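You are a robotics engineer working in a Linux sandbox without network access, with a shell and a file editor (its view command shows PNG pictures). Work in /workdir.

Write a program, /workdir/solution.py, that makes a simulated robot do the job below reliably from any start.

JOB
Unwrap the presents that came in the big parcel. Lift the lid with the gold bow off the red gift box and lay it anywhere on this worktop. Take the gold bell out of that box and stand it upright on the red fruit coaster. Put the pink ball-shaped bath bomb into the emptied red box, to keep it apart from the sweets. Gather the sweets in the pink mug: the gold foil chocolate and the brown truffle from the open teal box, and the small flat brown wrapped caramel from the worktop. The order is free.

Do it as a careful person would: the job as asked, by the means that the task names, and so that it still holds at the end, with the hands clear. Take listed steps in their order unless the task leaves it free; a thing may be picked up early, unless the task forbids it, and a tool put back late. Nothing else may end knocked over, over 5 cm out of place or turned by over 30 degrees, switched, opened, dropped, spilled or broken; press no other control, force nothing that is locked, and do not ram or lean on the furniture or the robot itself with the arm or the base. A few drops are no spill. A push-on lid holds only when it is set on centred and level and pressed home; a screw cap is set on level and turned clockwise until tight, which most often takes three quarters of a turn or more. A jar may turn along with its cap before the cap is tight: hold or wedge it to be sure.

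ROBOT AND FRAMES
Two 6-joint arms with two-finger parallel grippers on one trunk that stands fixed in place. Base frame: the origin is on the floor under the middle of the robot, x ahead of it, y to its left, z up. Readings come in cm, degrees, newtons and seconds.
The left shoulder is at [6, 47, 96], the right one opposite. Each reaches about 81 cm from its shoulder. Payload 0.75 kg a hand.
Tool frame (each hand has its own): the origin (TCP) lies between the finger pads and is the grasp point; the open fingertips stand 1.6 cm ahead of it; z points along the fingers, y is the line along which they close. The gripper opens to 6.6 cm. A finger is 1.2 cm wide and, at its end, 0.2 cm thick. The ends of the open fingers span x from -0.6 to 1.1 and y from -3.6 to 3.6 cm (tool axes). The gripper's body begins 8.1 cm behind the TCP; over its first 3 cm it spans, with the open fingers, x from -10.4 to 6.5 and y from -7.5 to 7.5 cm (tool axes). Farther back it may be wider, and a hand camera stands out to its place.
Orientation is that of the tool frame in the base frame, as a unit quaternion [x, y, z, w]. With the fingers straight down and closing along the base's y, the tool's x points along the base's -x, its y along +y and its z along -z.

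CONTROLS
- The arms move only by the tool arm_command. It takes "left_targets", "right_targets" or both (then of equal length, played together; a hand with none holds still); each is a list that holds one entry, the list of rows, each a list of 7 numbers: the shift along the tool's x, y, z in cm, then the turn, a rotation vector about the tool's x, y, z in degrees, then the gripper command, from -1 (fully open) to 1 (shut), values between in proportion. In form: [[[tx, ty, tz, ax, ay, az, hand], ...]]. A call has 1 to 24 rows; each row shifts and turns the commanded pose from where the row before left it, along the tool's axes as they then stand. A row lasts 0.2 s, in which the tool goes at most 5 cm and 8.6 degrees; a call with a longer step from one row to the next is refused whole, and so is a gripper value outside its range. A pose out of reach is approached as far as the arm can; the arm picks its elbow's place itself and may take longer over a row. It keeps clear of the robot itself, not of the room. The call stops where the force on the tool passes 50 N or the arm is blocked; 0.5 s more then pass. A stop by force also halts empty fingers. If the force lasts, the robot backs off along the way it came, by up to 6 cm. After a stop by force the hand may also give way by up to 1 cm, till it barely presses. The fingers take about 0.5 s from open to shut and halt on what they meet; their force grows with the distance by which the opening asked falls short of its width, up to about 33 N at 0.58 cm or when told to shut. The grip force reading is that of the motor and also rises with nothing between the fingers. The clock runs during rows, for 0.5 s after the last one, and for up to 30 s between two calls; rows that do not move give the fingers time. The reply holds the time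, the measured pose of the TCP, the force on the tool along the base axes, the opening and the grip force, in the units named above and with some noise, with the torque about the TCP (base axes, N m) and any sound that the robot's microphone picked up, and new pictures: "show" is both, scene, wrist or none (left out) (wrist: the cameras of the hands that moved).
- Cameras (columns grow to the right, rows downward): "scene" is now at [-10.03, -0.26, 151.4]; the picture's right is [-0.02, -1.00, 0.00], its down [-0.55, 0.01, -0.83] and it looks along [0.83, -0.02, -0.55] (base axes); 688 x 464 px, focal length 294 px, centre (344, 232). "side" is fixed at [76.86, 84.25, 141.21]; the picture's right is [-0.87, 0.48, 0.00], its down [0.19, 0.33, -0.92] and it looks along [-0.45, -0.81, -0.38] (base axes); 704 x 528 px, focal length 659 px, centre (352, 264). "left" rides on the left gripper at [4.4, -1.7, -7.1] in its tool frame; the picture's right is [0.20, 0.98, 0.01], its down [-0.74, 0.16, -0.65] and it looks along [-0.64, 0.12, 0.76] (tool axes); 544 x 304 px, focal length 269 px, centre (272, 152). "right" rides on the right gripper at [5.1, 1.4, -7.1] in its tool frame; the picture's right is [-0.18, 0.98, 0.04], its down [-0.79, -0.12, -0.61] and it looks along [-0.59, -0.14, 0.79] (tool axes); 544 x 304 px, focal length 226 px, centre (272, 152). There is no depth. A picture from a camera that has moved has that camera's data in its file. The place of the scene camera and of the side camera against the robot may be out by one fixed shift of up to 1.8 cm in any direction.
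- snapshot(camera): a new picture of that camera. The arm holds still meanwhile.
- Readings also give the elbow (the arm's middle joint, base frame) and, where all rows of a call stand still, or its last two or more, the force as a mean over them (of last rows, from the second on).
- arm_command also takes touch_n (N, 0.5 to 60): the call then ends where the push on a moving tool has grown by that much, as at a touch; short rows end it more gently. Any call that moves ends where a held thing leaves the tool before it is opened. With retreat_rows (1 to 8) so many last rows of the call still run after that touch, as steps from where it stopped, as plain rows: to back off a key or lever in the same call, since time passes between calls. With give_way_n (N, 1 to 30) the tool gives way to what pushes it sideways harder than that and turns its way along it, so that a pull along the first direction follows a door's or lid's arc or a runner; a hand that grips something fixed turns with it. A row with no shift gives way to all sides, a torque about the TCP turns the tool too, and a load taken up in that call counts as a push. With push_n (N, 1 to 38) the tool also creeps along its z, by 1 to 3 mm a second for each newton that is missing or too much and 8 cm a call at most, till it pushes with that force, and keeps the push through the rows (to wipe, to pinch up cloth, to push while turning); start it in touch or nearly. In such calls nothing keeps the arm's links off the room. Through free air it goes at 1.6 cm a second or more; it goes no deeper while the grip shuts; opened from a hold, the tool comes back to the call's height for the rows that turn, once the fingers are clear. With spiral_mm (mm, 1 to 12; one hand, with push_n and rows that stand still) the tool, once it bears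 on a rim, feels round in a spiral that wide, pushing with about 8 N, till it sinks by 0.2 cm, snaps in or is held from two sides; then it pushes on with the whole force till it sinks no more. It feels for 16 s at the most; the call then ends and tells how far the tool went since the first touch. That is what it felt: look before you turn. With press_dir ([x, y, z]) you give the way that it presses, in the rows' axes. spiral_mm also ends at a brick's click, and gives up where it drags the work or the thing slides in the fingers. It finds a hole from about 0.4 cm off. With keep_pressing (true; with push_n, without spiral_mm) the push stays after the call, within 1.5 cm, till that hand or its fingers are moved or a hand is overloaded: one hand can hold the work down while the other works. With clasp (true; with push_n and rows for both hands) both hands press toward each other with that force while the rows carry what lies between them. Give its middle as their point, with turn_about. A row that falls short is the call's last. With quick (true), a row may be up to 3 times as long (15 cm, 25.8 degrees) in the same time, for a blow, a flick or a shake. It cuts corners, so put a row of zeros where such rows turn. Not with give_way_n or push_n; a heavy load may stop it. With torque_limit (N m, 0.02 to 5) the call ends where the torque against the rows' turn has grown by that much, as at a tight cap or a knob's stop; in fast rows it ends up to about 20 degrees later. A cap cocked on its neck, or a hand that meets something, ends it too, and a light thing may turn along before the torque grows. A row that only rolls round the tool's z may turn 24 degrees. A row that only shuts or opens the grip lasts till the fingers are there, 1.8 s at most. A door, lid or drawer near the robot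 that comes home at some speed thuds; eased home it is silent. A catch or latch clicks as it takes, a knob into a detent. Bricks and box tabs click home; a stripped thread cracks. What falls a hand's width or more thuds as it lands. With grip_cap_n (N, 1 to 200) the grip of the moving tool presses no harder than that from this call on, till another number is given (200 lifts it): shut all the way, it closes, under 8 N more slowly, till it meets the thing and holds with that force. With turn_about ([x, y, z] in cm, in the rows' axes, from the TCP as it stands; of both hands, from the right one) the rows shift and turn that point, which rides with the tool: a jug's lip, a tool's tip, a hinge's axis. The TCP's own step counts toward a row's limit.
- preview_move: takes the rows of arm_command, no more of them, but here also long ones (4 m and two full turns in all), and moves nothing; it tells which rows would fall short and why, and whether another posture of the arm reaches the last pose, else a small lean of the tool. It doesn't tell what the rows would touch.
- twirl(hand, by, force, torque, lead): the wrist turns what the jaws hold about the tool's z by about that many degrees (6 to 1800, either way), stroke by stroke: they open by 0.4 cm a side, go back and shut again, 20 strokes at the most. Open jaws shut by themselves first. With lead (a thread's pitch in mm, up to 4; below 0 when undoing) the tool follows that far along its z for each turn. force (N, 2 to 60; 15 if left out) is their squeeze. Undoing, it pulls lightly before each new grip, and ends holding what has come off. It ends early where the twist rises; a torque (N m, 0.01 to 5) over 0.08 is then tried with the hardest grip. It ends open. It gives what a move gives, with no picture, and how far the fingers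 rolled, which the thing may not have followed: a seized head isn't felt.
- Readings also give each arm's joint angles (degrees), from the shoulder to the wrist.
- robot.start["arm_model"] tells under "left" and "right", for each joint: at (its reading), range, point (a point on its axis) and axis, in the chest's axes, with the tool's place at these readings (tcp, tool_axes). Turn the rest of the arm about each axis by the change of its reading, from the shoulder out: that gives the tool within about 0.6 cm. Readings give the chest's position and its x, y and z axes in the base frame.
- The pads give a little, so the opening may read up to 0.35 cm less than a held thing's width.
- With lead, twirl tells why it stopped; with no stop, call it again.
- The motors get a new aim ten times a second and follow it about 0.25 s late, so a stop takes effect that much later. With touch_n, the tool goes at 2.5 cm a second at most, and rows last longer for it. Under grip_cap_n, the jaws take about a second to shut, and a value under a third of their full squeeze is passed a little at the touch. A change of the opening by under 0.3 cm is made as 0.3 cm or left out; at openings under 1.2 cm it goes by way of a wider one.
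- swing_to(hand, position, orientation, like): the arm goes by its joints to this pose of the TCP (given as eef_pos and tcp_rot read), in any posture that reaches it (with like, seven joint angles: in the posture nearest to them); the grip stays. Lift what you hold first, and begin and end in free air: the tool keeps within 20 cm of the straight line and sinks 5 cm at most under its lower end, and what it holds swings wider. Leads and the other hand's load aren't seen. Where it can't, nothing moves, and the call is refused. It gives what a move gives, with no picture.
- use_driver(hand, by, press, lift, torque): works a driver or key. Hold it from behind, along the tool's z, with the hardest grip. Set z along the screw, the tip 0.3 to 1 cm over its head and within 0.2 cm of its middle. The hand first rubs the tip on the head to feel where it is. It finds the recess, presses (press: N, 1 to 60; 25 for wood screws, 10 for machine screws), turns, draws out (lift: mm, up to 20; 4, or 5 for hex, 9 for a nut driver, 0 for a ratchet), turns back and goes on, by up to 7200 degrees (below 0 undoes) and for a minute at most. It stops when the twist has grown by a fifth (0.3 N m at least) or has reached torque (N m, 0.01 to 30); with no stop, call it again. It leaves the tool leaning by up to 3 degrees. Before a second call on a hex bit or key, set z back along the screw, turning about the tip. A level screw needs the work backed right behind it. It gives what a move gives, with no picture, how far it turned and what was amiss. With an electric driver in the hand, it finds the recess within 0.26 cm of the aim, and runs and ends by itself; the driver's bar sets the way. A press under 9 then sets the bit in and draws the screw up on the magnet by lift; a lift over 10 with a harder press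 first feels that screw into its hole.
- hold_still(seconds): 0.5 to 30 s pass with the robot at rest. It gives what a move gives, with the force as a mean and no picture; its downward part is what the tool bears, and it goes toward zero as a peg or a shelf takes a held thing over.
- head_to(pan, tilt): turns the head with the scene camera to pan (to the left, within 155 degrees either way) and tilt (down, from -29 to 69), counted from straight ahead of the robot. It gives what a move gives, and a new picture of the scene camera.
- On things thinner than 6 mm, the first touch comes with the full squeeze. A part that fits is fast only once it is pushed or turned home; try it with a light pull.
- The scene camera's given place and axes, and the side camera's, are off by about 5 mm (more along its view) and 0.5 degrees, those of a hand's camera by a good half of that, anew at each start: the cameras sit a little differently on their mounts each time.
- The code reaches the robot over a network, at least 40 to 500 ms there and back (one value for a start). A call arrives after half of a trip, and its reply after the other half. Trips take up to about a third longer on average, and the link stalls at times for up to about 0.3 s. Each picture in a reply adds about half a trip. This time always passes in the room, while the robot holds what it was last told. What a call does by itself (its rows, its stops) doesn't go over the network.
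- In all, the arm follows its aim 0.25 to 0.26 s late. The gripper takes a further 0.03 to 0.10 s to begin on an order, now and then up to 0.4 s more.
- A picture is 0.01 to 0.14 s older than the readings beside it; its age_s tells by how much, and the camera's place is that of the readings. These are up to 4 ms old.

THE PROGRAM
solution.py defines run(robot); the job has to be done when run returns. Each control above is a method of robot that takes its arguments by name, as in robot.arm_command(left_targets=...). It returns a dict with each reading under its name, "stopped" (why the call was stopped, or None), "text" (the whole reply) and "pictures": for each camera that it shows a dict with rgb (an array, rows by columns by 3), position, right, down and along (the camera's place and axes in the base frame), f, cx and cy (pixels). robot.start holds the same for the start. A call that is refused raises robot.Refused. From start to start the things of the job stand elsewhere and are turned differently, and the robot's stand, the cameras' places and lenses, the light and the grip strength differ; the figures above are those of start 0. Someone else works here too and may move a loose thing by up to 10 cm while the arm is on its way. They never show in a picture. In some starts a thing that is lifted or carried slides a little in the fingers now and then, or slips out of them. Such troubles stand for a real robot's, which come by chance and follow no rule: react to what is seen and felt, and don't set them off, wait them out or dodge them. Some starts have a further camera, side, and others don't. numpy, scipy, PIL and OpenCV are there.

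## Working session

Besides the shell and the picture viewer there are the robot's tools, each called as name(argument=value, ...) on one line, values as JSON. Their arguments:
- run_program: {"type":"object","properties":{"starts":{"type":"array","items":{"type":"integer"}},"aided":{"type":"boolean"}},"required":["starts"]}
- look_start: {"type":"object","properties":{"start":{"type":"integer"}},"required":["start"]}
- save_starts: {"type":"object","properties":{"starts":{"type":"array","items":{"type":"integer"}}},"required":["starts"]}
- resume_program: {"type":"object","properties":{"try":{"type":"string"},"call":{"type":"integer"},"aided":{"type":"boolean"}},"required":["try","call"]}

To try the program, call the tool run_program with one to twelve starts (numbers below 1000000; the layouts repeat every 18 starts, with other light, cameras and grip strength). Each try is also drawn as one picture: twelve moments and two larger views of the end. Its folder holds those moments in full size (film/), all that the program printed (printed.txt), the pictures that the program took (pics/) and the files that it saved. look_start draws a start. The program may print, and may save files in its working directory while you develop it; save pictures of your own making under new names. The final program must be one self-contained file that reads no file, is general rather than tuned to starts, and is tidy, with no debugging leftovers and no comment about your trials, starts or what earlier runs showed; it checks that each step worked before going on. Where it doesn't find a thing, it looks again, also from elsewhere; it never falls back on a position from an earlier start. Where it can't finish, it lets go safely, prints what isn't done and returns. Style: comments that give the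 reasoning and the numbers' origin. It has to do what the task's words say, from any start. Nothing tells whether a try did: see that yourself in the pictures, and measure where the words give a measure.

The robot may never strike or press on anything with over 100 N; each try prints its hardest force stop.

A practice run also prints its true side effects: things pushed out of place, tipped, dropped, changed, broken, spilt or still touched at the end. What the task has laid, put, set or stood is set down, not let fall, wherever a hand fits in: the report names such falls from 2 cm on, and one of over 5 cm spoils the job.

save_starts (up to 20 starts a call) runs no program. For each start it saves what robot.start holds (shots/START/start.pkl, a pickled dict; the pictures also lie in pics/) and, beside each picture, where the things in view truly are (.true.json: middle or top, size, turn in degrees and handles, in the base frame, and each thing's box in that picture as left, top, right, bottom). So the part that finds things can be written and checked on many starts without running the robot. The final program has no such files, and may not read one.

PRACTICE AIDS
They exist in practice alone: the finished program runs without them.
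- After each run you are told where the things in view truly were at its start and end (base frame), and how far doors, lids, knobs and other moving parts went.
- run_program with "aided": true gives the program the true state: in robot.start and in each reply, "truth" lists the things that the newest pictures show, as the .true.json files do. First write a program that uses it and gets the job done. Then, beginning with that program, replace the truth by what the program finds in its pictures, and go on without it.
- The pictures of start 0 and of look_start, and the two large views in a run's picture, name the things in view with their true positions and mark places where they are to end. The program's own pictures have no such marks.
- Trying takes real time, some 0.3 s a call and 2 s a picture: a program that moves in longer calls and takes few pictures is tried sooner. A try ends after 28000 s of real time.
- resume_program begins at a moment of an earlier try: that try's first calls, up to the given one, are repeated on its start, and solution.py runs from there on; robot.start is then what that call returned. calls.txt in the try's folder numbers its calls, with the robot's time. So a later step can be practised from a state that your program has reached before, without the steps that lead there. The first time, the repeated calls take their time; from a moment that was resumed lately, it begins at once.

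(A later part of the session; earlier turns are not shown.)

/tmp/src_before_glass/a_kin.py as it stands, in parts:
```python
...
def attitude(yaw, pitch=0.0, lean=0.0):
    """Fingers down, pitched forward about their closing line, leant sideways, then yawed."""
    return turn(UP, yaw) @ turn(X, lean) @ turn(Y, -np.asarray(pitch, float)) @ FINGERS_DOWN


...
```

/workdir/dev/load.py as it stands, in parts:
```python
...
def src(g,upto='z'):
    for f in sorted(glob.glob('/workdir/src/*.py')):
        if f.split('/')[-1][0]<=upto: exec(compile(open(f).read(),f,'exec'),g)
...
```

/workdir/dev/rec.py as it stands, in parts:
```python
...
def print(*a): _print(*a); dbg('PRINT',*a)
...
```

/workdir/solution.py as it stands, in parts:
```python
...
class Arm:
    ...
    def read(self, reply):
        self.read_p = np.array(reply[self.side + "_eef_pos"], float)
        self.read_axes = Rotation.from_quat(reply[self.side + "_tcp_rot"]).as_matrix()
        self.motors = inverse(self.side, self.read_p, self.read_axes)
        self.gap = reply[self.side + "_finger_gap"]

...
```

run_program(starts=[200,201,202,203,204,205,206,207,208,209,210,211])

```text
start 200: the program ran to its end; ended at 495 s after 270 calls; force stops 0; side effects: none; picture: runs/055_start200/film.png
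truly, at the start (base frame, cm): box lid middle [40.3, 3.0, 99.9], turned -76.0 degrees; fruit coaster middle [59.7, 14.1, 90.5], turned 25.0 degrees; wrapped caramel middle [38.0, 46.3, 91.3], turned -3.0 degrees; mug middle [55.2, 28.5, 95.1], turned -2.0 degrees; foil chocolate middle [38.9, 22.9, 91.6], turned -75.0 degrees; chocolate truffle middle [40.2, 19.1, 91.8], turned -75.0 degrees; bath bomb middle [30.3, -34.7, 93.0], turned 89.0 degrees; gift box middle [40.3, 3.0, 95.2], turned -76.0 degrees; gift box middle [39.5, 21.0, 93.4], turned -75.0 degrees; wooden star middle [39.1, -68.4, 91.1], turned -88.0 degrees; front packing tape middle [52.7, -17.3, 98.8], turned -88.0 degrees; big parcel middle [68.6, -46.8, 98.8], turned -88.0 degrees; marker pen middle [58.0, 2.7, 91.2], turned -98.0 degrees
truly, at the end (base frame, cm): box lid middle [37.8, 39.0, 92.4], turned -79.0 degrees; bell ornament middle [59.2, 14.6, 94.9], turned -31.0 degrees; fruit coaster middle [59.7, 14.1, 90.5], turned 25.0 degrees; wrapped caramel middle [53.2, 27.6, 96.8], turned 163.0 degrees; mug middle [55.2, 28.5, 95.1], turned -2.0 degrees; chocolate truffle middle [51.8, 28.5, 92.1], turned 5.0 degrees; bath bomb middle [41.0, 1.1, 93.4], turned -136.0 degrees; gift box middle [40.2, 2.8, 95.2], turned -78.0 degrees; mug middle [55.7, 46.5, 95.2], turned -108.0 degrees; wooden star middle [39.1, -68.4, 91.1], turned -88.0 degrees; gift box middle [39.5, 21.0, 93.4], turned -75.0 degrees; front packing tape middle [52.7, -17.3, 98.8], turned -88.0 degrees; big parcel middle [68.6, -46.8, 98.8], turned -88.0 degrees
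truly, parts that move: top kitchen chest drawer slides from 0 (shut) to 585 (open) mm: 0 at the start, 0 to 0 on the way, 0 at the end; second kitchen chest drawer slides from 0 (shut) to 585 (open) mm: 0 at the start, 0 to 0 on the way, 0 at the end

start 201: the program ran to its end; ended at 536 s after 313 calls; force stops 0; side effects: none; picture: runs/055_start201/film.png
truly, at the start (base frame, cm): box lid middle [51.9, 13.5, 100.7], turned -78.0 degrees; fruit coaster middle [68.6, 30.4, 91.3], turned 165.0 degrees; wrapped caramel middle [41.3, 48.7, 92.0], turned -98.0 degrees; mug middle [57.4, 43.8, 95.8], turned -92.0 degrees; foil chocolate middle [47.7, 33.4, 92.4], turned -89.0 degrees; chocolate truffle middle [48.0, 29.4, 92.6], turned -89.0 degrees; bath bomb middle [53.5, -20.2, 94.0], turned 52.0 degrees; gift box middle [51.9, 13.4, 95.9], turned -78.0 degrees; lid middle [52.0, -44.4, 103.1], turned 94.0 degrees; cocoa tin middle [52.0, -44.4, 97.4], turned 94.0 degrees; gift box middle [47.8, 31.4, 94.2], turned -89.0 degrees; wooden star middle [54.8, -57.8, 91.9], turned -84.0 degrees; lid middle [35.7, 67.9, 106.4], turned 42.0 degrees; tumbler middle [50.3, 60.4, 95.8], turned 152.0 degrees
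truly, at the end (base frame, cm): box lid middle [48.6, -7.9, 93.2], turned -81.0 degrees; bell ornament middle [68.7, 30.4, 95.6], turned -12.0 degrees; fruit coaster middle [68.6, 30.4, 91.3], turned 165.0 degrees; wrapped caramel middle [57.6, 45.5, 95.3], turned 168.0 degrees; mug middle [57.4, 43.8, 95.8], turned -92.0 degrees; chocolate truffle middle [58.9, 45.5, 92.9], turned 105.0 degrees; bath bomb middle [52.8, 12.8, 94.6], turned -129.0 degrees; gift box middle [52.0, 13.4, 95.9], turned -78.0 degrees; lid middle [35.7, 67.9, 106.4], turned 42.0 degrees; lid middle [52.0, -44.4, 103.1], turned 94.0 degrees; coffee jar middle [35.7, 67.9, 99.2], turned 42.0 degrees; cocoa tin middle [52.0, -44.4, 97.4], turned 94.0 degrees; tumbler middle [50.3, 60.4, 95.8], turned 152.0 degrees; gift box middle [47.8, 31.4, 94.2], turned -89.0 degrees; wooden star middle [54.8, -57.8, 91.9], turned -84.0 degrees; mug middle [62.5, 58.0, 96.0], turned -104.0 degrees
truly, parts that move: top kitchen chest drawer slides from 0 (shut) to 585 (open) mm: 0 at the start, 0 to 0 on the way, 0 at the end

start 202: the program ran to its end; ended at 788 s after 356 calls; force stops 0; side effects: none; picture: runs/055_start202/film.png
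truly, at the start (base frame, cm): 
truly, at the end (base frame, cm): 
truly, parts that move: top kitchen chest drawer slides from 0 (shut) to 585 (open) mm: 0 at the start, 0 to 0 on the way, 0 at the end; second kitchen chest drawer slides from 0 (shut) to 585 (open) mm: 0 at the start, 0 to 0 on the way, 0 at the end
bell: the bell is no longer where it was
bath bomb: the bath bomb is no longer where it was

start 203: the program ran to its end; ended at 711 s after 343 calls; force stops 0; side effects: none; picture: runs/055_start203/film.png
truly, at the start (base frame, cm): box lid middle [44.2, -21.7, 101.3], turned -96.0 degrees; fruit coaster middle [66.7, -5.6, 91.8], turned -17.0 degrees; wrapped caramel middle [52.1, 19.0, 92.6], turned -180.0 degrees; mug middle [53.5, 6.3, 96.4], turned 176.0 degrees; foil chocolate middle [44.4, -1.0, 92.9], turned -79.0 degrees; chocolate truffle middle [45.4, -4.9, 93.2], turned -79.0 degrees; bath bomb middle [36.8, -66.2, 94.4], turned -100.0 degrees; gift box middle [44.2, -21.7, 96.5], turned -96.0 degrees; front packing tape middle [52.5, -42.7, 100.2], turned -97.0 degrees; gift box middle [44.9, -2.9, 94.8], turned -79.0 degrees; marker pen middle [60.7, -23.7, 92.5], turned -107.0 degrees; top packing tape middle [67.5, -44.5, 108.6], turned -97.0 degrees; brown parcel end middle [67.8, -41.8, 100.2], turned -97.0 degrees
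truly, at the end (base frame, cm): box lid middle [37.4, -39.5, 93.8], turned -99.0 degrees; bell ornament middle [65.8, -6.4, 96.2], turned 20.0 degrees; fruit coaster middle [66.7, -5.6, 91.8], turned -17.0 degrees; wrapped caramel middle [64.2, 9.3, 95.9], turned 75.0 degrees; mug middle [62.5, 9.5, 96.4], turned 176.0 degrees; foil chocolate middle [63.4, 7.6, 93.3], turned 30.0 degrees; chocolate truffle middle [66.0, 9.2, 93.5], turned -178.0 degrees; bath bomb middle [43.2, -23.5, 94.8], turned 17.0 degrees; gift box middle [44.2, -21.8, 96.5], turned -96.0 degrees; front packing tape middle [52.5, -42.7, 100.2], turned -97.0 degrees; lid middle [28.1, -79.5, 114.8], turned 121.0 degrees; juice carton middle [28.1, -79.5, 103.3], turned 121.0 degrees; top packing tape middle [67.5, -44.5, 108.6], turned -97.0 degrees; brown parcel end middle [67.8, -41.8, 100.2], turned -97.0 degrees
truly, parts that move: top kitchen chest drawer slides from 0 (shut) to 585 (open) mm: 0 at the start, 0 to 0 on the way, 0 at the end; second kitchen chest drawer slides from 0 (shut) to 585 (open) mm: 0 at the start, 0 to 0 on the way, 0 at the end

start 204: the program ran to its end; ended at 660 s after 319 calls; force stops 0; side effects: none; picture: runs/055_start204/film.png
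truly, at the start (base frame, cm): box lid middle [47.4, 11.7, 99.6], turned -88.0 degrees; fruit coaster middle [63.5, 21.7, 90.2], turned -87.0 degrees; wrapped caramel middle [41.8, 45.5, 91.0], turned -81.0 degrees; mug middle [52.7, 54.8, 94.8], turned 81.0 degrees; foil chocolate middle [49.2, 33.1, 91.3], turned -92.0 degrees; chocolate truffle middle [49.3, 29.2, 91.5], turned -92.0 degrees; bath bomb middle [41.6, -29.0, 92.7], turned -173.0 degrees; gift box middle [47.4, 11.6, 94.9], turned -88.0 degrees; wooden star middle [35.8, -57.6, 90.9], turned -96.0 degrees; gift box middle [49.2, 31.2, 93.1], turned -92.0 degrees; teaspoon middle [34.7, -72.3, 90.4], turned -96.0 degrees; big parcel middle [68.8, -40.4, 98.5], turned -96.0 degrees
truly, at the end (base frame, cm): box lid middle [42.8, -12.4, 92.1], turned -85.0 degrees; bell ornament middle [63.7, 21.6, 94.6], turned -36.0 degrees; fruit coaster middle [63.5, 21.7, 90.2], turned -87.0 degrees; wrapped caramel middle [52.6, 52.7, 94.3], turned 147.0 degrees; mug middle [52.7, 54.8, 94.8], turned 81.0 degrees; chocolate truffle middle [52.5, 53.8, 91.8], turned 90.0 degrees; bath bomb middle [47.2, 13.4, 93.1], turned -121.0 degrees; gift box middle [47.4, 11.7, 94.9], turned -89.0 degrees; wooden star middle [35.8, -57.6, 90.9], turned -96.0 degrees; gift box middle [49.3, 31.5, 93.1], turned -92.0 degrees; teaspoon middle [34.7, -72.3, 90.4], turned -96.0 degrees; tumbler middle [62.5, 38.8, 94.6], turned 166.0 degrees; big parcel middle [68.8, -40.4, 98.5], turned -96.0 degrees
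truly, parts that move: top kitchen chest drawer slides from 0 (shut) to 585 (open) mm: 0 at the start, 0 to 0 on the way, 0 at the end; second kitchen chest drawer slides from 0 (shut) to 585 (open) mm: 0 at the start, 0 to 0 on the way, 0 at the end

start 205: the program ran to its end; ended at 483 s after 272 calls; force stops 0; side effects: none; picture: runs/055_start205/film.png
truly, at the start (base frame, cm): box lid middle [42.4, 4.6, 100.5], turned -94.0 degrees; fruit coaster middle [66.2, 14.8, 91.1], turned 160.0 degrees; wrapped caramel middle [41.6, 36.2, 91.9], turned -107.0 degrees; mug middle [46.7, 45.4, 95.7], turned 82.0 degrees; foil chocolate middle [43.2, 24.4, 92.2], turned -98.0 degrees; chocolate truffle middle [42.9, 20.4, 92.4], turned -98.0 degrees; bath bomb middle [28.6, -28.1, 94.0], turned -112.0 degrees; gift box middle [42.4, 4.6, 95.8], turned -94.0 degrees; wooden star middle [32.1, -66.7, 91.7], turned 85.0 degrees; gift box middle [43.1, 22.4, 94.0], turned -98.0 degrees; big parcel middle [64.0, -48.8, 99.4], turned -95.0 degrees; front packing tape middle [51.9, -17.6, 99.4], turned -95.0 degrees; lid middle [64.5, 31.7, 114.0], turned -134.0 degrees; marker pen middle [59.5, 1.6, 91.8], turned -105.0 degrees; teaspoon middle [30.5, -81.3, 91.3], turned -95.0 degrees
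truly, at the end (base frame, cm): box lid middle [36.8, -14.1, 93.0], turned -98.0 degrees; bell ornament middle [65.7, 14.8, 95.5], turned -9.0 degrees; fruit coaster middle [66.2, 14.8, 91.1], turned 160.0 degrees; mug middle [46.7, 45.4, 95.7], turned 82.0 degrees; chocolate truffle middle [47.5, 42.6, 92.7], turned -117.0 degrees; bath bomb middle [44.8, 7.4, 94.4], turned -146.0 degrees; gift box middle [42.1, 4.6, 95.8], turned -94.0 degrees; lid middle [38.3, 63.9, 101.3], turned 17.0 degrees; peanut butter jar middle [38.3, 63.9, 96.4], turned 17.0 degrees; wooden star middle [32.1, -66.7, 91.7], turned 85.0 degrees; lid middle [64.5, 31.7, 114.0], turned -134.0 degrees; gift box middle [43.1, 22.4, 94.0], turned -98.0 degrees; big parcel middle [64.0, -48.8, 99.4], turned -95.0 degrees; mug middle [62.7, 45.3, 95.8], turned -115.0 degrees; juice carton middle [64.5, 31.7, 102.6], turned -134.0 degrees; front packing tape middle [51.9, -17.6, 99.4], turned -95.0 degrees
truly, parts that move: top kitchen chest drawer slides from 0 (shut) to 585 (open) mm: 0 at the start, 0 to 0 on the way, 0 at the end; second kitchen chest drawer slides from 0 (shut) to 585 (open) mm: 0 at the start, 0 to 0 on the way, 0 at the end

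start 206: the program ran to its end; ended at 584 s after 315 calls; force stops 0; side effects: none; picture: runs/055_start206/film.png
truly, at the start (base frame, cm): box lid middle [48.1, 13.1, 100.0], turned -89.0 degrees; fruit coaster middle [67.1, 35.2, 90.6], turned -5.0 degrees; wrapped caramel middle [33.4, 42.3, 91.4], turned 168.0 degrees; mug middle [43.1, 51.3, 95.2], turned 92.0 degrees; foil chocolate middle [42.7, 32.1, 91.7], turned -74.0 degrees; chocolate truffle middle [44.0, 28.3, 91.9], turned -74.0 degrees; bath bomb middle [47.3, -23.5, 93.5], turned -9.0 degrees; gift box middle [48.1, 13.0, 95.3], turned -89.0 degrees; tumbler middle [51.4, -46.6, 95.0], turned -94.0 degrees; gift box middle [43.4, 30.2, 93.5], turned -74.0 degrees; wooden star middle [51.2, -57.0, 91.2], turned -84.0 degrees; teaspoon middle [52.6, -71.6, 90.8], turned -83.0 degrees
truly, at the end (base frame, cm): box lid middle [47.2, -8.6, 92.5], turned -80.0 degrees; bell ornament middle [67.2, 35.2, 95.0], turned -4.0 degrees; fruit coaster middle [67.1, 35.2, 90.6], turned -5.0 degrees; wrapped caramel middle [43.0, 49.4, 94.5], turned -1.0 degrees; mug middle [43.1, 51.3, 95.2], turned 92.0 degrees; chocolate truffle middle [45.0, 49.6, 92.2], turned 6.0 degrees; bath bomb middle [49.6, 13.7, 94.0], turned -176.0 degrees; gift box middle [48.1, 13.0, 95.3], turned -89.0 degrees; gift box middle [43.4, 30.2, 93.5], turned -74.0 degrees; tumbler middle [51.4, -46.6, 95.0], turned -94.0 degrees; wooden star middle [51.2, -57.0, 91.2], turned -84.0 degrees; mug middle [58.9, 58.9, 95.3], turned -104.0 degrees
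truly, parts that move: top kitchen chest drawer slides from 0 (shut) to 585 (open) mm: 0 at the start, 0 to 0 on the way, 0 at the end; second kitchen chest drawer slides from 0 (shut) to 585 (open) mm: 0 at the start, 0 to 0 on the way, 0 at the end

start 207: the program ran to its end; ended at 563 s after 312 calls; force stops 0; side effects: none; picture: runs/055_start207/film.png
truly, at the start (base frame, cm): box lid middle [41.4, 8.3, 99.9], turned -80.0 degrees; fruit coaster middle [61.4, 18.8, 90.5], turned -126.0 degrees; wrapped caramel middle [34.6, 55.9, 91.2], turned 178.0 degrees; mug middle [54.1, 33.2, 95.0], turned 2.0 degrees; foil chocolate middle [38.9, 29.5, 91.6], turned -77.0 degrees; chocolate truffle middle [40.0, 25.6, 91.8], turned -77.0 degrees; bath bomb middle [29.0, -30.4, 93.3], turned 84.0 degrees; gift box middle [41.4, 8.3, 95.1], turned -80.0 degrees; gift box middle [39.4, 27.5, 93.4], turned -77.0 degrees; wooden star middle [35.0, -62.4, 91.1], turned -91.0 degrees; big parcel middle [66.2, -42.2, 98.8], turned -91.0 degrees; teaspoon middle [35.2, -77.2, 90.7], turned -90.0 degrees; marker pen middle [57.8, 7.8, 91.2], turned -101.0 degrees; mug middle [57.6, 51.6, 95.2], turned -111.0 degrees; front packing tape middle [51.7, -12.0, 98.8], turned -91.0 degrees
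truly, at the end (base frame, cm): box lid middle [41.0, 44.6, 92.4], turned -76.0 degrees; bell ornament middle [61.5, 18.8, 94.8], turned -18.0 degrees; fruit coaster middle [61.6, 18.7, 90.5], turned -126.0 degrees; wrapped caramel middle [61.1, 35.0, 94.4], turned -52.0 degrees; mug middle [63.2, 34.9, 95.0], turned 3.0 degrees; chocolate truffle middle [62.9, 33.8, 92.1], turned 116.0 degrees; bath bomb middle [42.7, 8.6, 93.7], turned 154.0 degrees; gift box middle [41.5, 8.2, 95.1], turned -80.0 degrees; wooden star middle [35.0, -62.4, 91.1], turned -91.0 degrees; gift box middle [39.5, 27.6, 93.4], turned -77.0 degrees; mug middle [57.6, 51.6, 95.2], turned -111.0 degrees; dish soap bottle middle [31.2, 79.2, 100.9], turned -81.0 degrees; big parcel middle [66.2, -42.2, 98.8], turned -91.0 degrees
truly, parts that move: top kitchen chest drawer slides from 0 (shut) to 585 (open) mm: 0 at the start, 0 to 0 on the way, 0 at the end; second kitchen chest drawer slides from 0 (shut) to 585 (open) mm: 0 at the start, 0 to 0 on the way, 0 at the end

start 208: the program ran to its end; ended at 562 s after 313 calls; force stops 0; side effects: none; picture: runs/055_start208/film.png
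truly, at the start (base frame, cm): 
truly, at the end (base frame, cm): 
truly, parts that move: top kitchen chest drawer slides from 0 (shut) to 585 (open) mm: 0 at the start, 0 to 0 on the way, 0 at the end; second kitchen chest drawer slides from 0 (shut) to 585 (open) mm: 0 at the start, 0 to 0 on the way, 0 at the end
foil chocolate: the foil chocolate is no longer where it was

start 209: the program ran to its end; ended at 525 s after 293 calls; force stops 0; side effects: none; picture: runs/055_start209/film.png
truly, at the start (base frame, cm): box lid middle [42.3, 9.8, 99.9], turned -101.0 degrees; fruit coaster middle [60.0, 19.8, 90.4], turned -97.0 degrees; wrapped caramel middle [43.1, 50.9, 91.2], turned -168.0 degrees; mug middle [49.7, 34.5, 95.0], turned -94.0 degrees; foil chocolate middle [39.9, 29.1, 91.5], turned -90.0 degrees; chocolate truffle middle [40.2, 25.1, 91.8], turned -90.0 degrees; bath bomb middle [35.3, -21.7, 93.3], turned 78.0 degrees; gift box middle [42.3, 9.8, 95.1], turned -101.0 degrees; gift box middle [40.0, 27.1, 93.4], turned -90.0 degrees; wooden star middle [37.5, -61.2, 91.1], turned -90.0 degrees; teaspoon middle [37.2, -75.9, 90.6], turned -90.0 degrees; big parcel middle [67.7, -40.6, 98.7], turned -90.0 degrees; marker pen middle [58.7, 9.3, 91.1], turned -100.0 degrees; tumbler middle [33.7, 63.9, 94.8], turned -98.0 degrees; tumbler middle [66.4, 36.0, 94.8], turned -50.0 degrees; mug middle [57.9, 53.1, 95.2], turned -110.0 degrees
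truly, at the end (base frame, cm): box lid middle [39.1, 46.9, 92.4], turned -127.0 degrees; bell ornament middle [59.9, 19.8, 94.8], turned -15.0 degrees; fruit coaster middle [60.0, 19.8, 90.4], turned -97.0 degrees; wrapped caramel middle [49.4, 36.4, 94.3], turned -25.0 degrees; mug middle [49.7, 34.5, 95.0], turned -94.0 degrees; bath bomb middle [42.4, 11.8, 93.8], turned -6.0 degrees; gift box middle [42.3, 9.8, 95.1], turned -101.0 degrees; tumbler middle [33.7, 63.9, 94.8], turned -98.0 degrees; wooden star middle [37.5, -61.2, 91.1], turned -90.0 degrees; gift box middle [40.0, 27.1, 93.4], turned -90.0 degrees; mug middle [57.9, 53.1, 95.2], turned -110.0 degrees; big parcel middle [67.7, -40.6, 98.7], turned -90.0 degrees; teaspoon middle [37.2, -75.9, 90.6], turned -90.0 degrees
truly, parts that move: top kitchen chest drawer slides from 0 (shut) to 585 (open) mm: 0 at the start, 0 to 0 on the way, 0 at the end; second kitchen chest drawer slides from 0 (shut) to 585 (open) mm: 0 at the start, 0 to 0 on the way, 0 at the end

start 210: the program ran to its end; ended at 636 s after 304 calls; force stops 0; side effects: none; picture: runs/055_start210/film.png
truly, at the start (base frame, cm): box lid middle [49.9, 18.2, 101.1], turned -86.0 degrees; fruit coaster middle [63.6, 29.2, 91.7], turned -81.0 degrees; wrapped caramel middle [56.8, 56.7, 92.5], turned -137.0 degrees; mug middle [63.5, 40.5, 96.3], turned -26.0 degrees; foil chocolate middle [48.8, 38.1, 92.8], turned -97.0 degrees; chocolate truffle middle [48.7, 34.1, 93.0], turned -97.0 degrees; bath bomb middle [35.5, -23.5, 94.4], turned -92.0 degrees; gift box middle [49.9, 18.2, 96.4], turned -86.0 degrees; wooden star middle [41.3, -51.8, 92.3], turned -94.0 degrees; gift box middle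 [48.8, 36.1, 94.6], turned -97.0 degrees; teaspoon middle [40.1, -66.4, 91.9], turned -93.0 degrees; box lid middle [38.9, -83.7, 93.6], turned -94.0 degrees
truly, at the end (base frame, cm): box lid middle [48.0, 53.9, 93.6], turned 0.0 degrees; bell ornament middle [63.4, 29.5, 96.0], turned -54.0 degrees; fruit coaster middle [63.6, 29.2, 91.7], turned -81.0 degrees; wrapped caramel middle [61.6, 41.4, 95.6], turned -50.0 degrees; mug middle [63.5, 40.5, 96.3], turned -26.0 degrees; chocolate truffle middle [63.3, 42.2, 93.3], turned -179.0 degrees; bath bomb middle [51.5, 17.0, 94.8], turned 57.0 degrees; gift box middle [49.9, 18.2, 96.4], turned -86.0 degrees; wooden star middle [41.3, -51.8, 92.3], turned -94.0 degrees; gift box middle [48.8, 36.1, 94.6], turned -97.0 degrees; bag of sugar middle [44.6, 71.3, 98.2], turned -123.0 degrees; teaspoon middle [40.1, -66.4, 91.9], turned -93.0 degrees
truly, parts that move: top kitchen chest drawer slides from 0 (shut) to 585 (open) mm: 0 at the start, 0 to 0 on the way, 0 at the end; second kitchen chest drawer slides from 0 (shut) to 585 (open) mm: 0 at the start, 0 to 0 on the way, 0 at the end

start 211: the program ran to its end; ended at 519 s after 307 calls; force stops 0; side effects: none; picture: runs/055_start211/film.png
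truly, at the start (base frame, cm): 
truly, at the end (base frame, cm): 
truly, parts that move: top kitchen chest drawer slides from 0 (shut) to 585 (open) mm: 0 at the start, 0 to 0 on the way, 0 at the end; second kitchen chest drawer slides from 0 (shut) to 585 (open) mm: 0 at the start, 0 to 0 on the way, 0 at the end
```

```bash
cd /workdir; cat > dev/fin.py <<'E'
import glob,sys,re,cv2,numpy as np
rows=[]
def crop(f,w=150):
    im=cv2.imread(f)[::-1,::-1]; im=(255*(im/255)**.7).astype(np.uint8); return im
for r in sorted(glob.glob('/workdir/runs/'+sys.argv[1])):
    F=sorted(glob.glob(r+'/pics/*.png')); s=''.join('s' if 'scene' in f else 'h' for f in F)
    idx=[m.end()-1 for m in re.finditer(r'ssh+(?=s)',s)][-3:]; row=[]
    for i in idx:
        im=crop(F[i]); row.append(cv2.resize(im[115:255,200:340],(170,170),interpolation=cv2.INTER_CUBIC))
    im=np.hstack((row+[row[0]*0]*3)[:3]); cv2.putText(im,r.split('start')[1],(2,14),0,.5,(0,255,0),2); rows.append(np.pad(im,((0,4),(0,10),(0,0))))
cv2.imwrite('/tmp/m.png',np.vstack([np.hstack(rows[i:i+3]) for i in range(0,len(rows),3)]))
E
python dev/fin.py '055_*'; ls runs/055_start202/film
```

```text
00_0s.png
01_40s.png
02_100s.png
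03_138s.png
04_176s.png
05_239s.png
06_294s.png
07_378s.png
08_477s.png
09_583s.png
10_680s.png
11_788s.png
```

View /tmp/m.png

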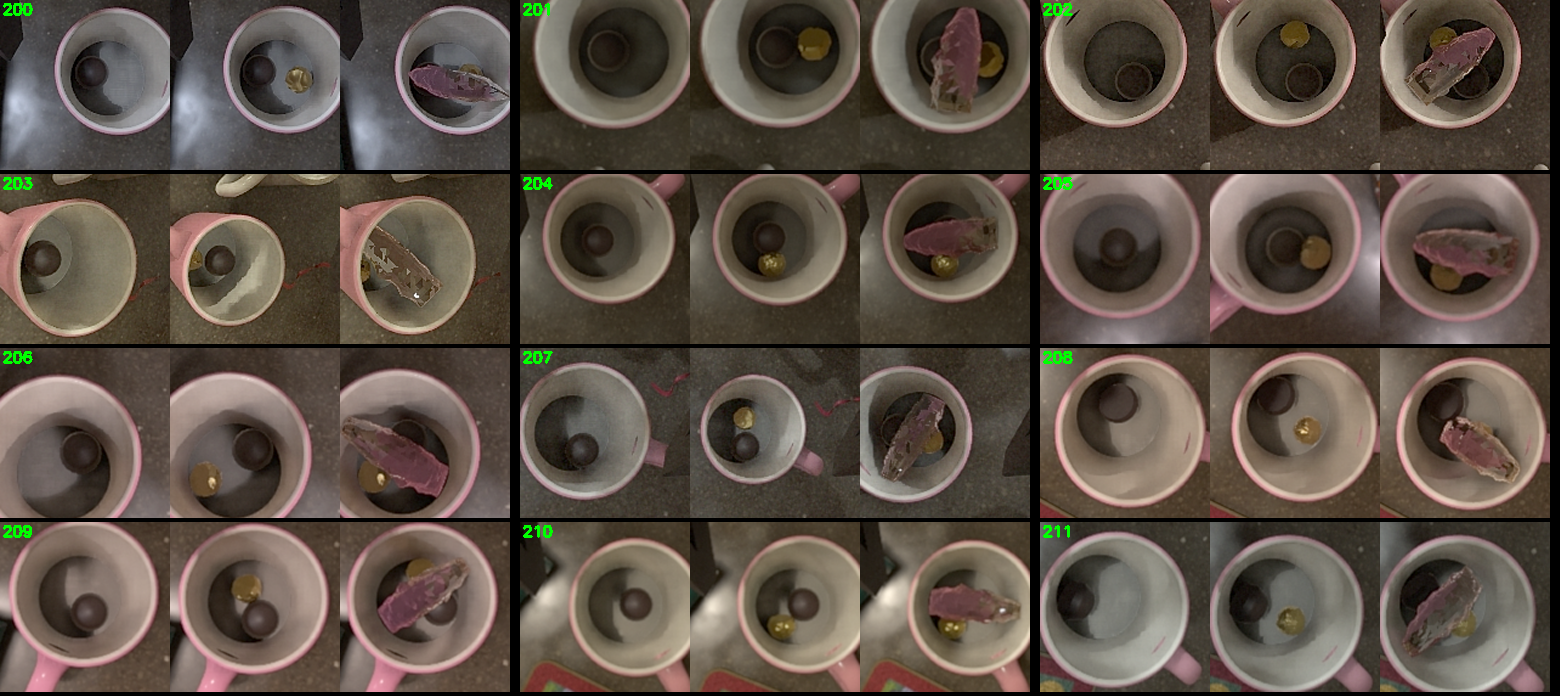

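```bash
cd /workdir && python - <<'E'
import glob,cv2,numpy as np
rows=[]
for r in ['055_start202','055_start208','055_start211','052_start190','052_start193']:
    e=cv2.imread(sorted(glob.glob(f'runs/{r}/film/*.png'))[-1]); F=sorted(glob.glob(f'runs/{r}/pics/*.png'))
    s=cv2.imread([f for f in F if 'scene' in f][-1])[60:300,130:560]; h=cv2.imread(F[-1])[::-1,::-1]
    rows.append(np.hstack([cv2.resize((255*(x/255)**.75).astype(np.uint8),(int(300*x.shape[1]/x.shape[0]),300)) for x in(e,s,h)]))
cv2.imwrite('/tmp/m.png',np.vstack(rows))
E
```

```text
(no output)
```

View /tmp/m.png

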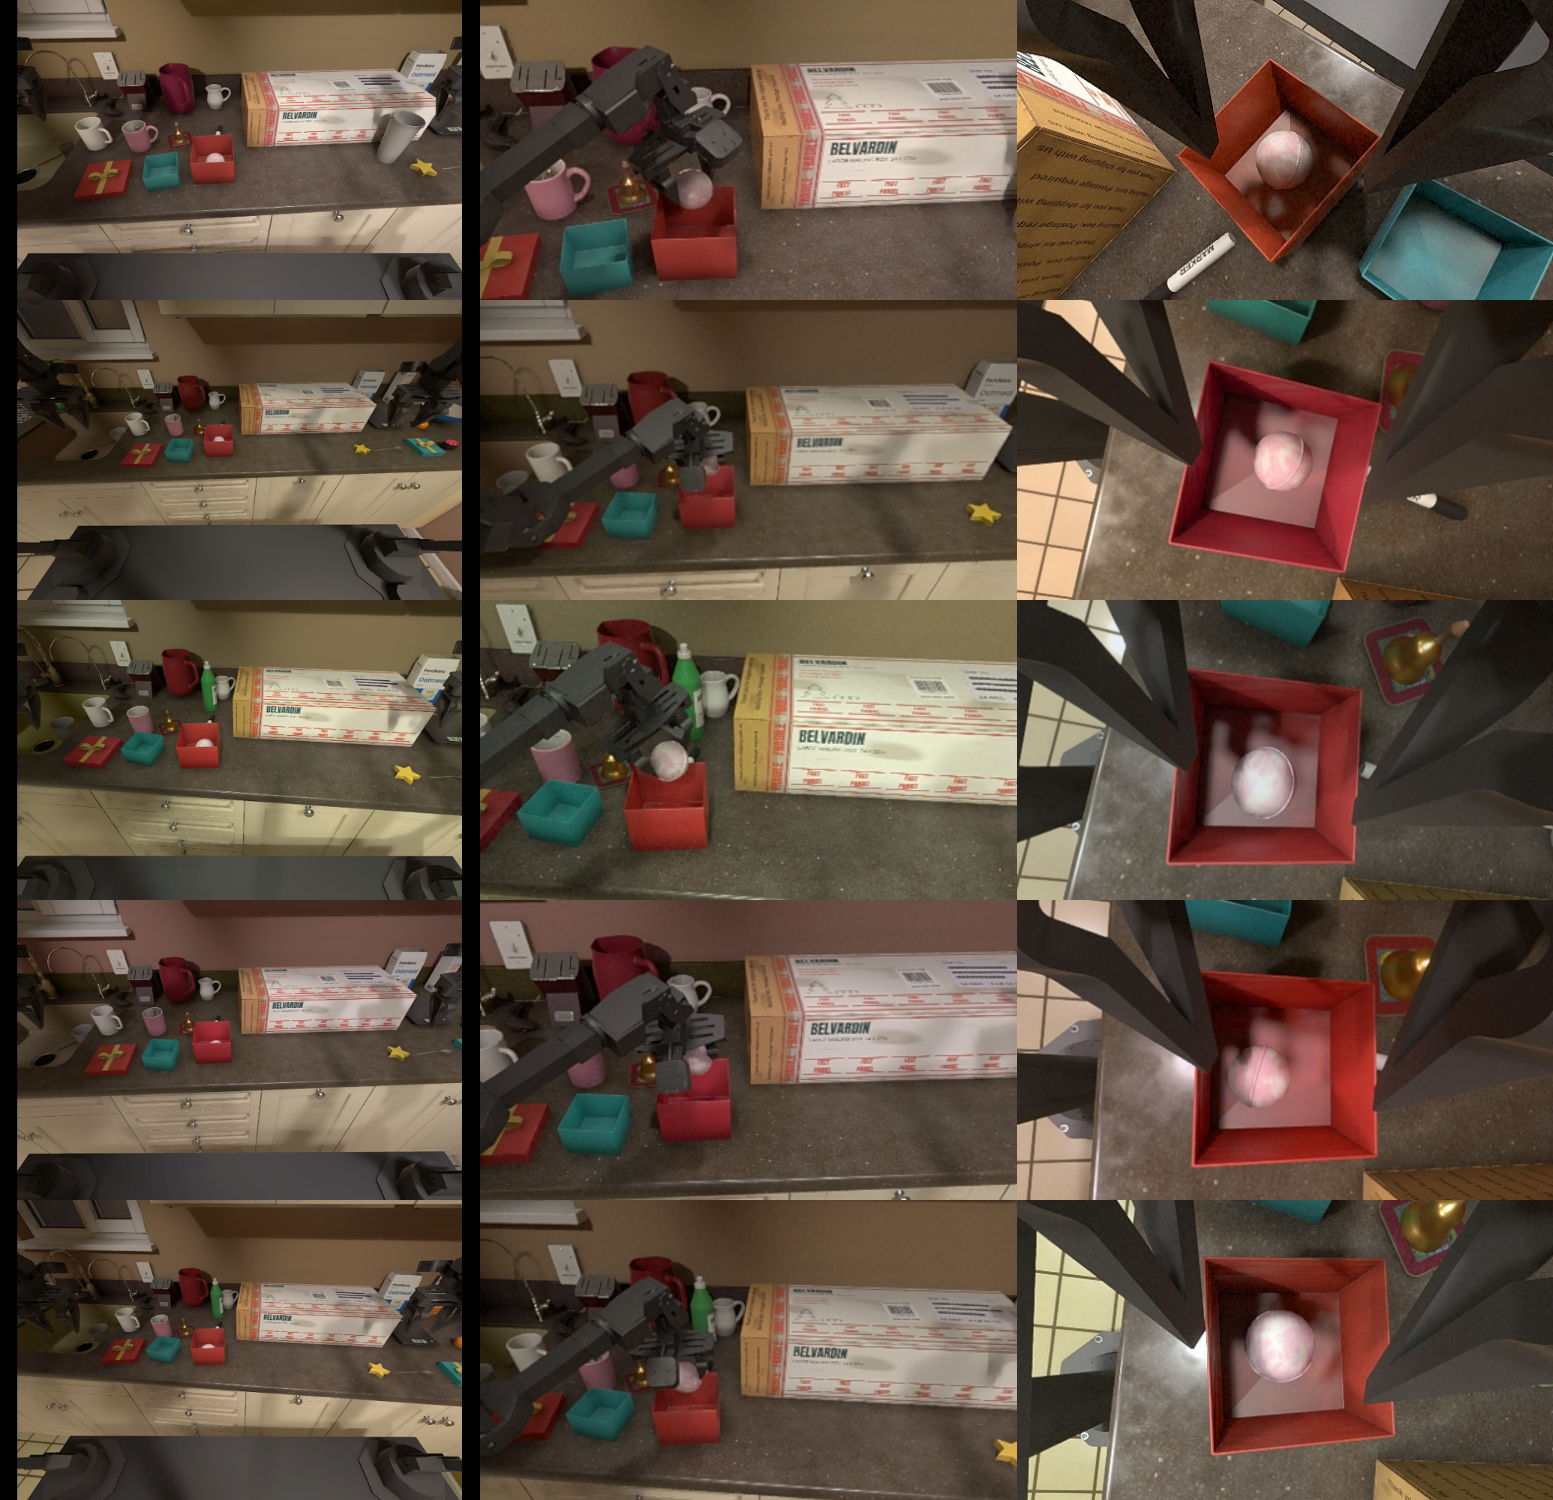

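```bash
cd /workdir && python - <<'E'
import sys; sys.path.insert(0,'/workdir/dev')
from load import *
import re
src(globals(),'a'); R=[]
for f in sorted(glob.glob('runs/04[56]*/out.txt')+glob.glob('runs/053*/out.txt')):
    g=m=None; cur=''
    for l in open(f):
        if 'ERRAND' in l: cur=l.split()[2]
        if cur!='caramel': continue
        v=lambda: np.array(re.findall(r'\[(.*?)\]',l)[0].split(),float)
        if 'PLAN caramel_grips' in l: g=v()
        if 'PLAN into_mug' in l: m=v(); c=l.split('cost')[1].split()[0]
        if 'shut' in l: sh=l.split()[2]
        if 'let go' in l: lg=l.split()[3:5]
    ax=attitude(*m[:3])@attitude(0,g[0]).T@X
    R.append((round(np.degrees(np.arcsin(abs(ax[2])))),f.split('/')[1],g[:2],m[1:],c,sh,*lg))
for r in sorted(R,key=lambda r:r[0]): print(*r)
E
```

```text
53 045_start165 [31.4  0.4] [-22.    4.4   0.4   0.5   8.3] 8.05 2.92 2.92 3.32
53 045_start179 [32.   0.5] [-21.4  -0.    0.    0.1   8.7] 8.20 2.93 2.93 3.33
53 046_start166 [32.   0.4] [-21.5   0.2   0.1   0.1   8.6] 8.03 2.92 2.89 3.30
53 046_start170 [32.   0.4] [-21.2  -0.8   0.1   0.4   8.8] 8.01 2.84 2.81 3.20
53 046_start173 [22.2  0.4] [-30.9   1.    0.5   0.2   9.1] 8.89 2.70 2.70 3.10
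53 046_start182 [32.   0.4] [-21.5  -0.1   0.3   0.3   8.8] 8.13 2.92 2.92 3.33
53 046_start187 [-30.7   0.4] [22.1  1.   0.2 -0.2  8.4] 7.44 2.92 2.92 3.33
54 045_start163 [17.6  0.6] [-36.   -2.   -0.2   0.5   9.1] 9.06 2.78 2.78 3.18
54 045_start167 [-5.   0.4] [48.6  1.3  0.8 -0.2  9.4] 9.92 2.78 2.75 3.16
54 045_start169 [-35.6   0.5] [18.2 -0.8  0.2  0.4  8.2] 7.02 2.93 2.93 3.34
54 045_start171 [32.   0.4] [-21.6  -0.7   0.4   0.3   8.7] 7.81 2.72 2.72 3.12
54 045_start176 [32.   0.4] [-22.    4.9   0.5   0.5   8.3] 7.68 2.74 2.74 3.13
54 046_start175 [-25.    0.4] [29.4 -4.4  0.4 -0.3  8.6] 8.60 2.92 2.92 3.32
54 046_start184 [32.   0.4] [-22.5  -0.1   0.2   0.2   8.8] 8.08 2.90 2.90 3.29
54 046_start185 [-5.   0.6] [49.1  2.2  0.5 -0.1  9.3] 9.85 2.66 2.66 3.06
55 045_start162 [32.   0.4] [-23.4  -0.4   0.5   0.4   8.7] 8.12 2.81 2.81 3.21
55 045_start178 [-25.    0.4] [30.  -5.9  0.7  0.1  8.5] 8.26 2.65 2.62 3.03
55 046_start164 [-25.    0.4] [29.7 -3.8  0.6  0.4  8.7] 8.28 2.90 2.87 3.27
55 046_start180 [32.   0.4] [-22.8   2.1   0.4  -0.1   8.6] 8.00 0.00 0.00 2.01
55 046_start181 [-39.9   0.6] [15.3  4.9  0.1 -0.4  7.5] 5.90 2.64 2.64 3.04
55 053_start148 [32.   0.4] [-22.6   0.8   0.1   0.1   8.7] 8.16 2.92 2.92 3.33
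56 045_start168 [32.   0.4] [-24.2   0.3   0.1   0.1   8.7] 8.42 2.91 2.91 3.30
56 045_start174 [30.5  0.5] [-25.4  -2.2   0.4   0.4   8.7] 8.23 2.94 2.94 3.35
56 053_start173 [-26.4   0.4] [29.9 -6.1  0.7  0.1  8.4] 7.86 2.75 2.75 3.15
63 053_start195 [27.2  0.4] [-36.9   8.6   1.1  -0.1   9.3] 10.46 2.58 2.58 2.97
64 046_start172 [-29.8   0.4] [34.5 -4.5  0.5 -0.4  8.5] 8.01 2.73 2.69 3.12
64 053_start136 [-29.5   0.4] [35.   2.8  0.6  0.2  8.8] 8.81 2.82 2.82 3.22
68 045_start177 [32.   0.4] [-38.9  11.4   0.9  -0.4   9.5] 10.68 2.82 2.82 3.22
```

```bash
cd /workdir && md5sum solution.py && ls -d bak/055* && (md5sum bak/055* 2>/dev/null || md5sum bak/055/* ) ; python3 -c "import ast;ast.parse(open('solution.py').read());print('parses')"; wc -l solution.py; grep -nE "open\(|imwrite|\.save\(|pickle|truth|np\.load" solution.py | head
```

```text
8041fa8c0c63303dad4da4f49baccb82  solution.py
bak/055
d9900ba09fe638a85f081fcaeac14477  bak/055/a_kin.py
e95942515495e020eeb64b23e31a7386  bak/055/b_shapes.py
1ef1e8c87e6683aa617c9698c1f1d8e8  bak/055/c_vision.py
0685b944b04398701638f49fa3457beb  bak/055/d_world.py
d32a8f3a93b28bf1b0941040b41474cb  bak/055/e_arm.py
f0636cc5a66d7349640f9bcf1f8e0f25  bak/055/f_plan.py
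a144da5ff9f098f3a837f94eb5b494ea  bak/055/g_job.py
parses
1967 solution.py
```

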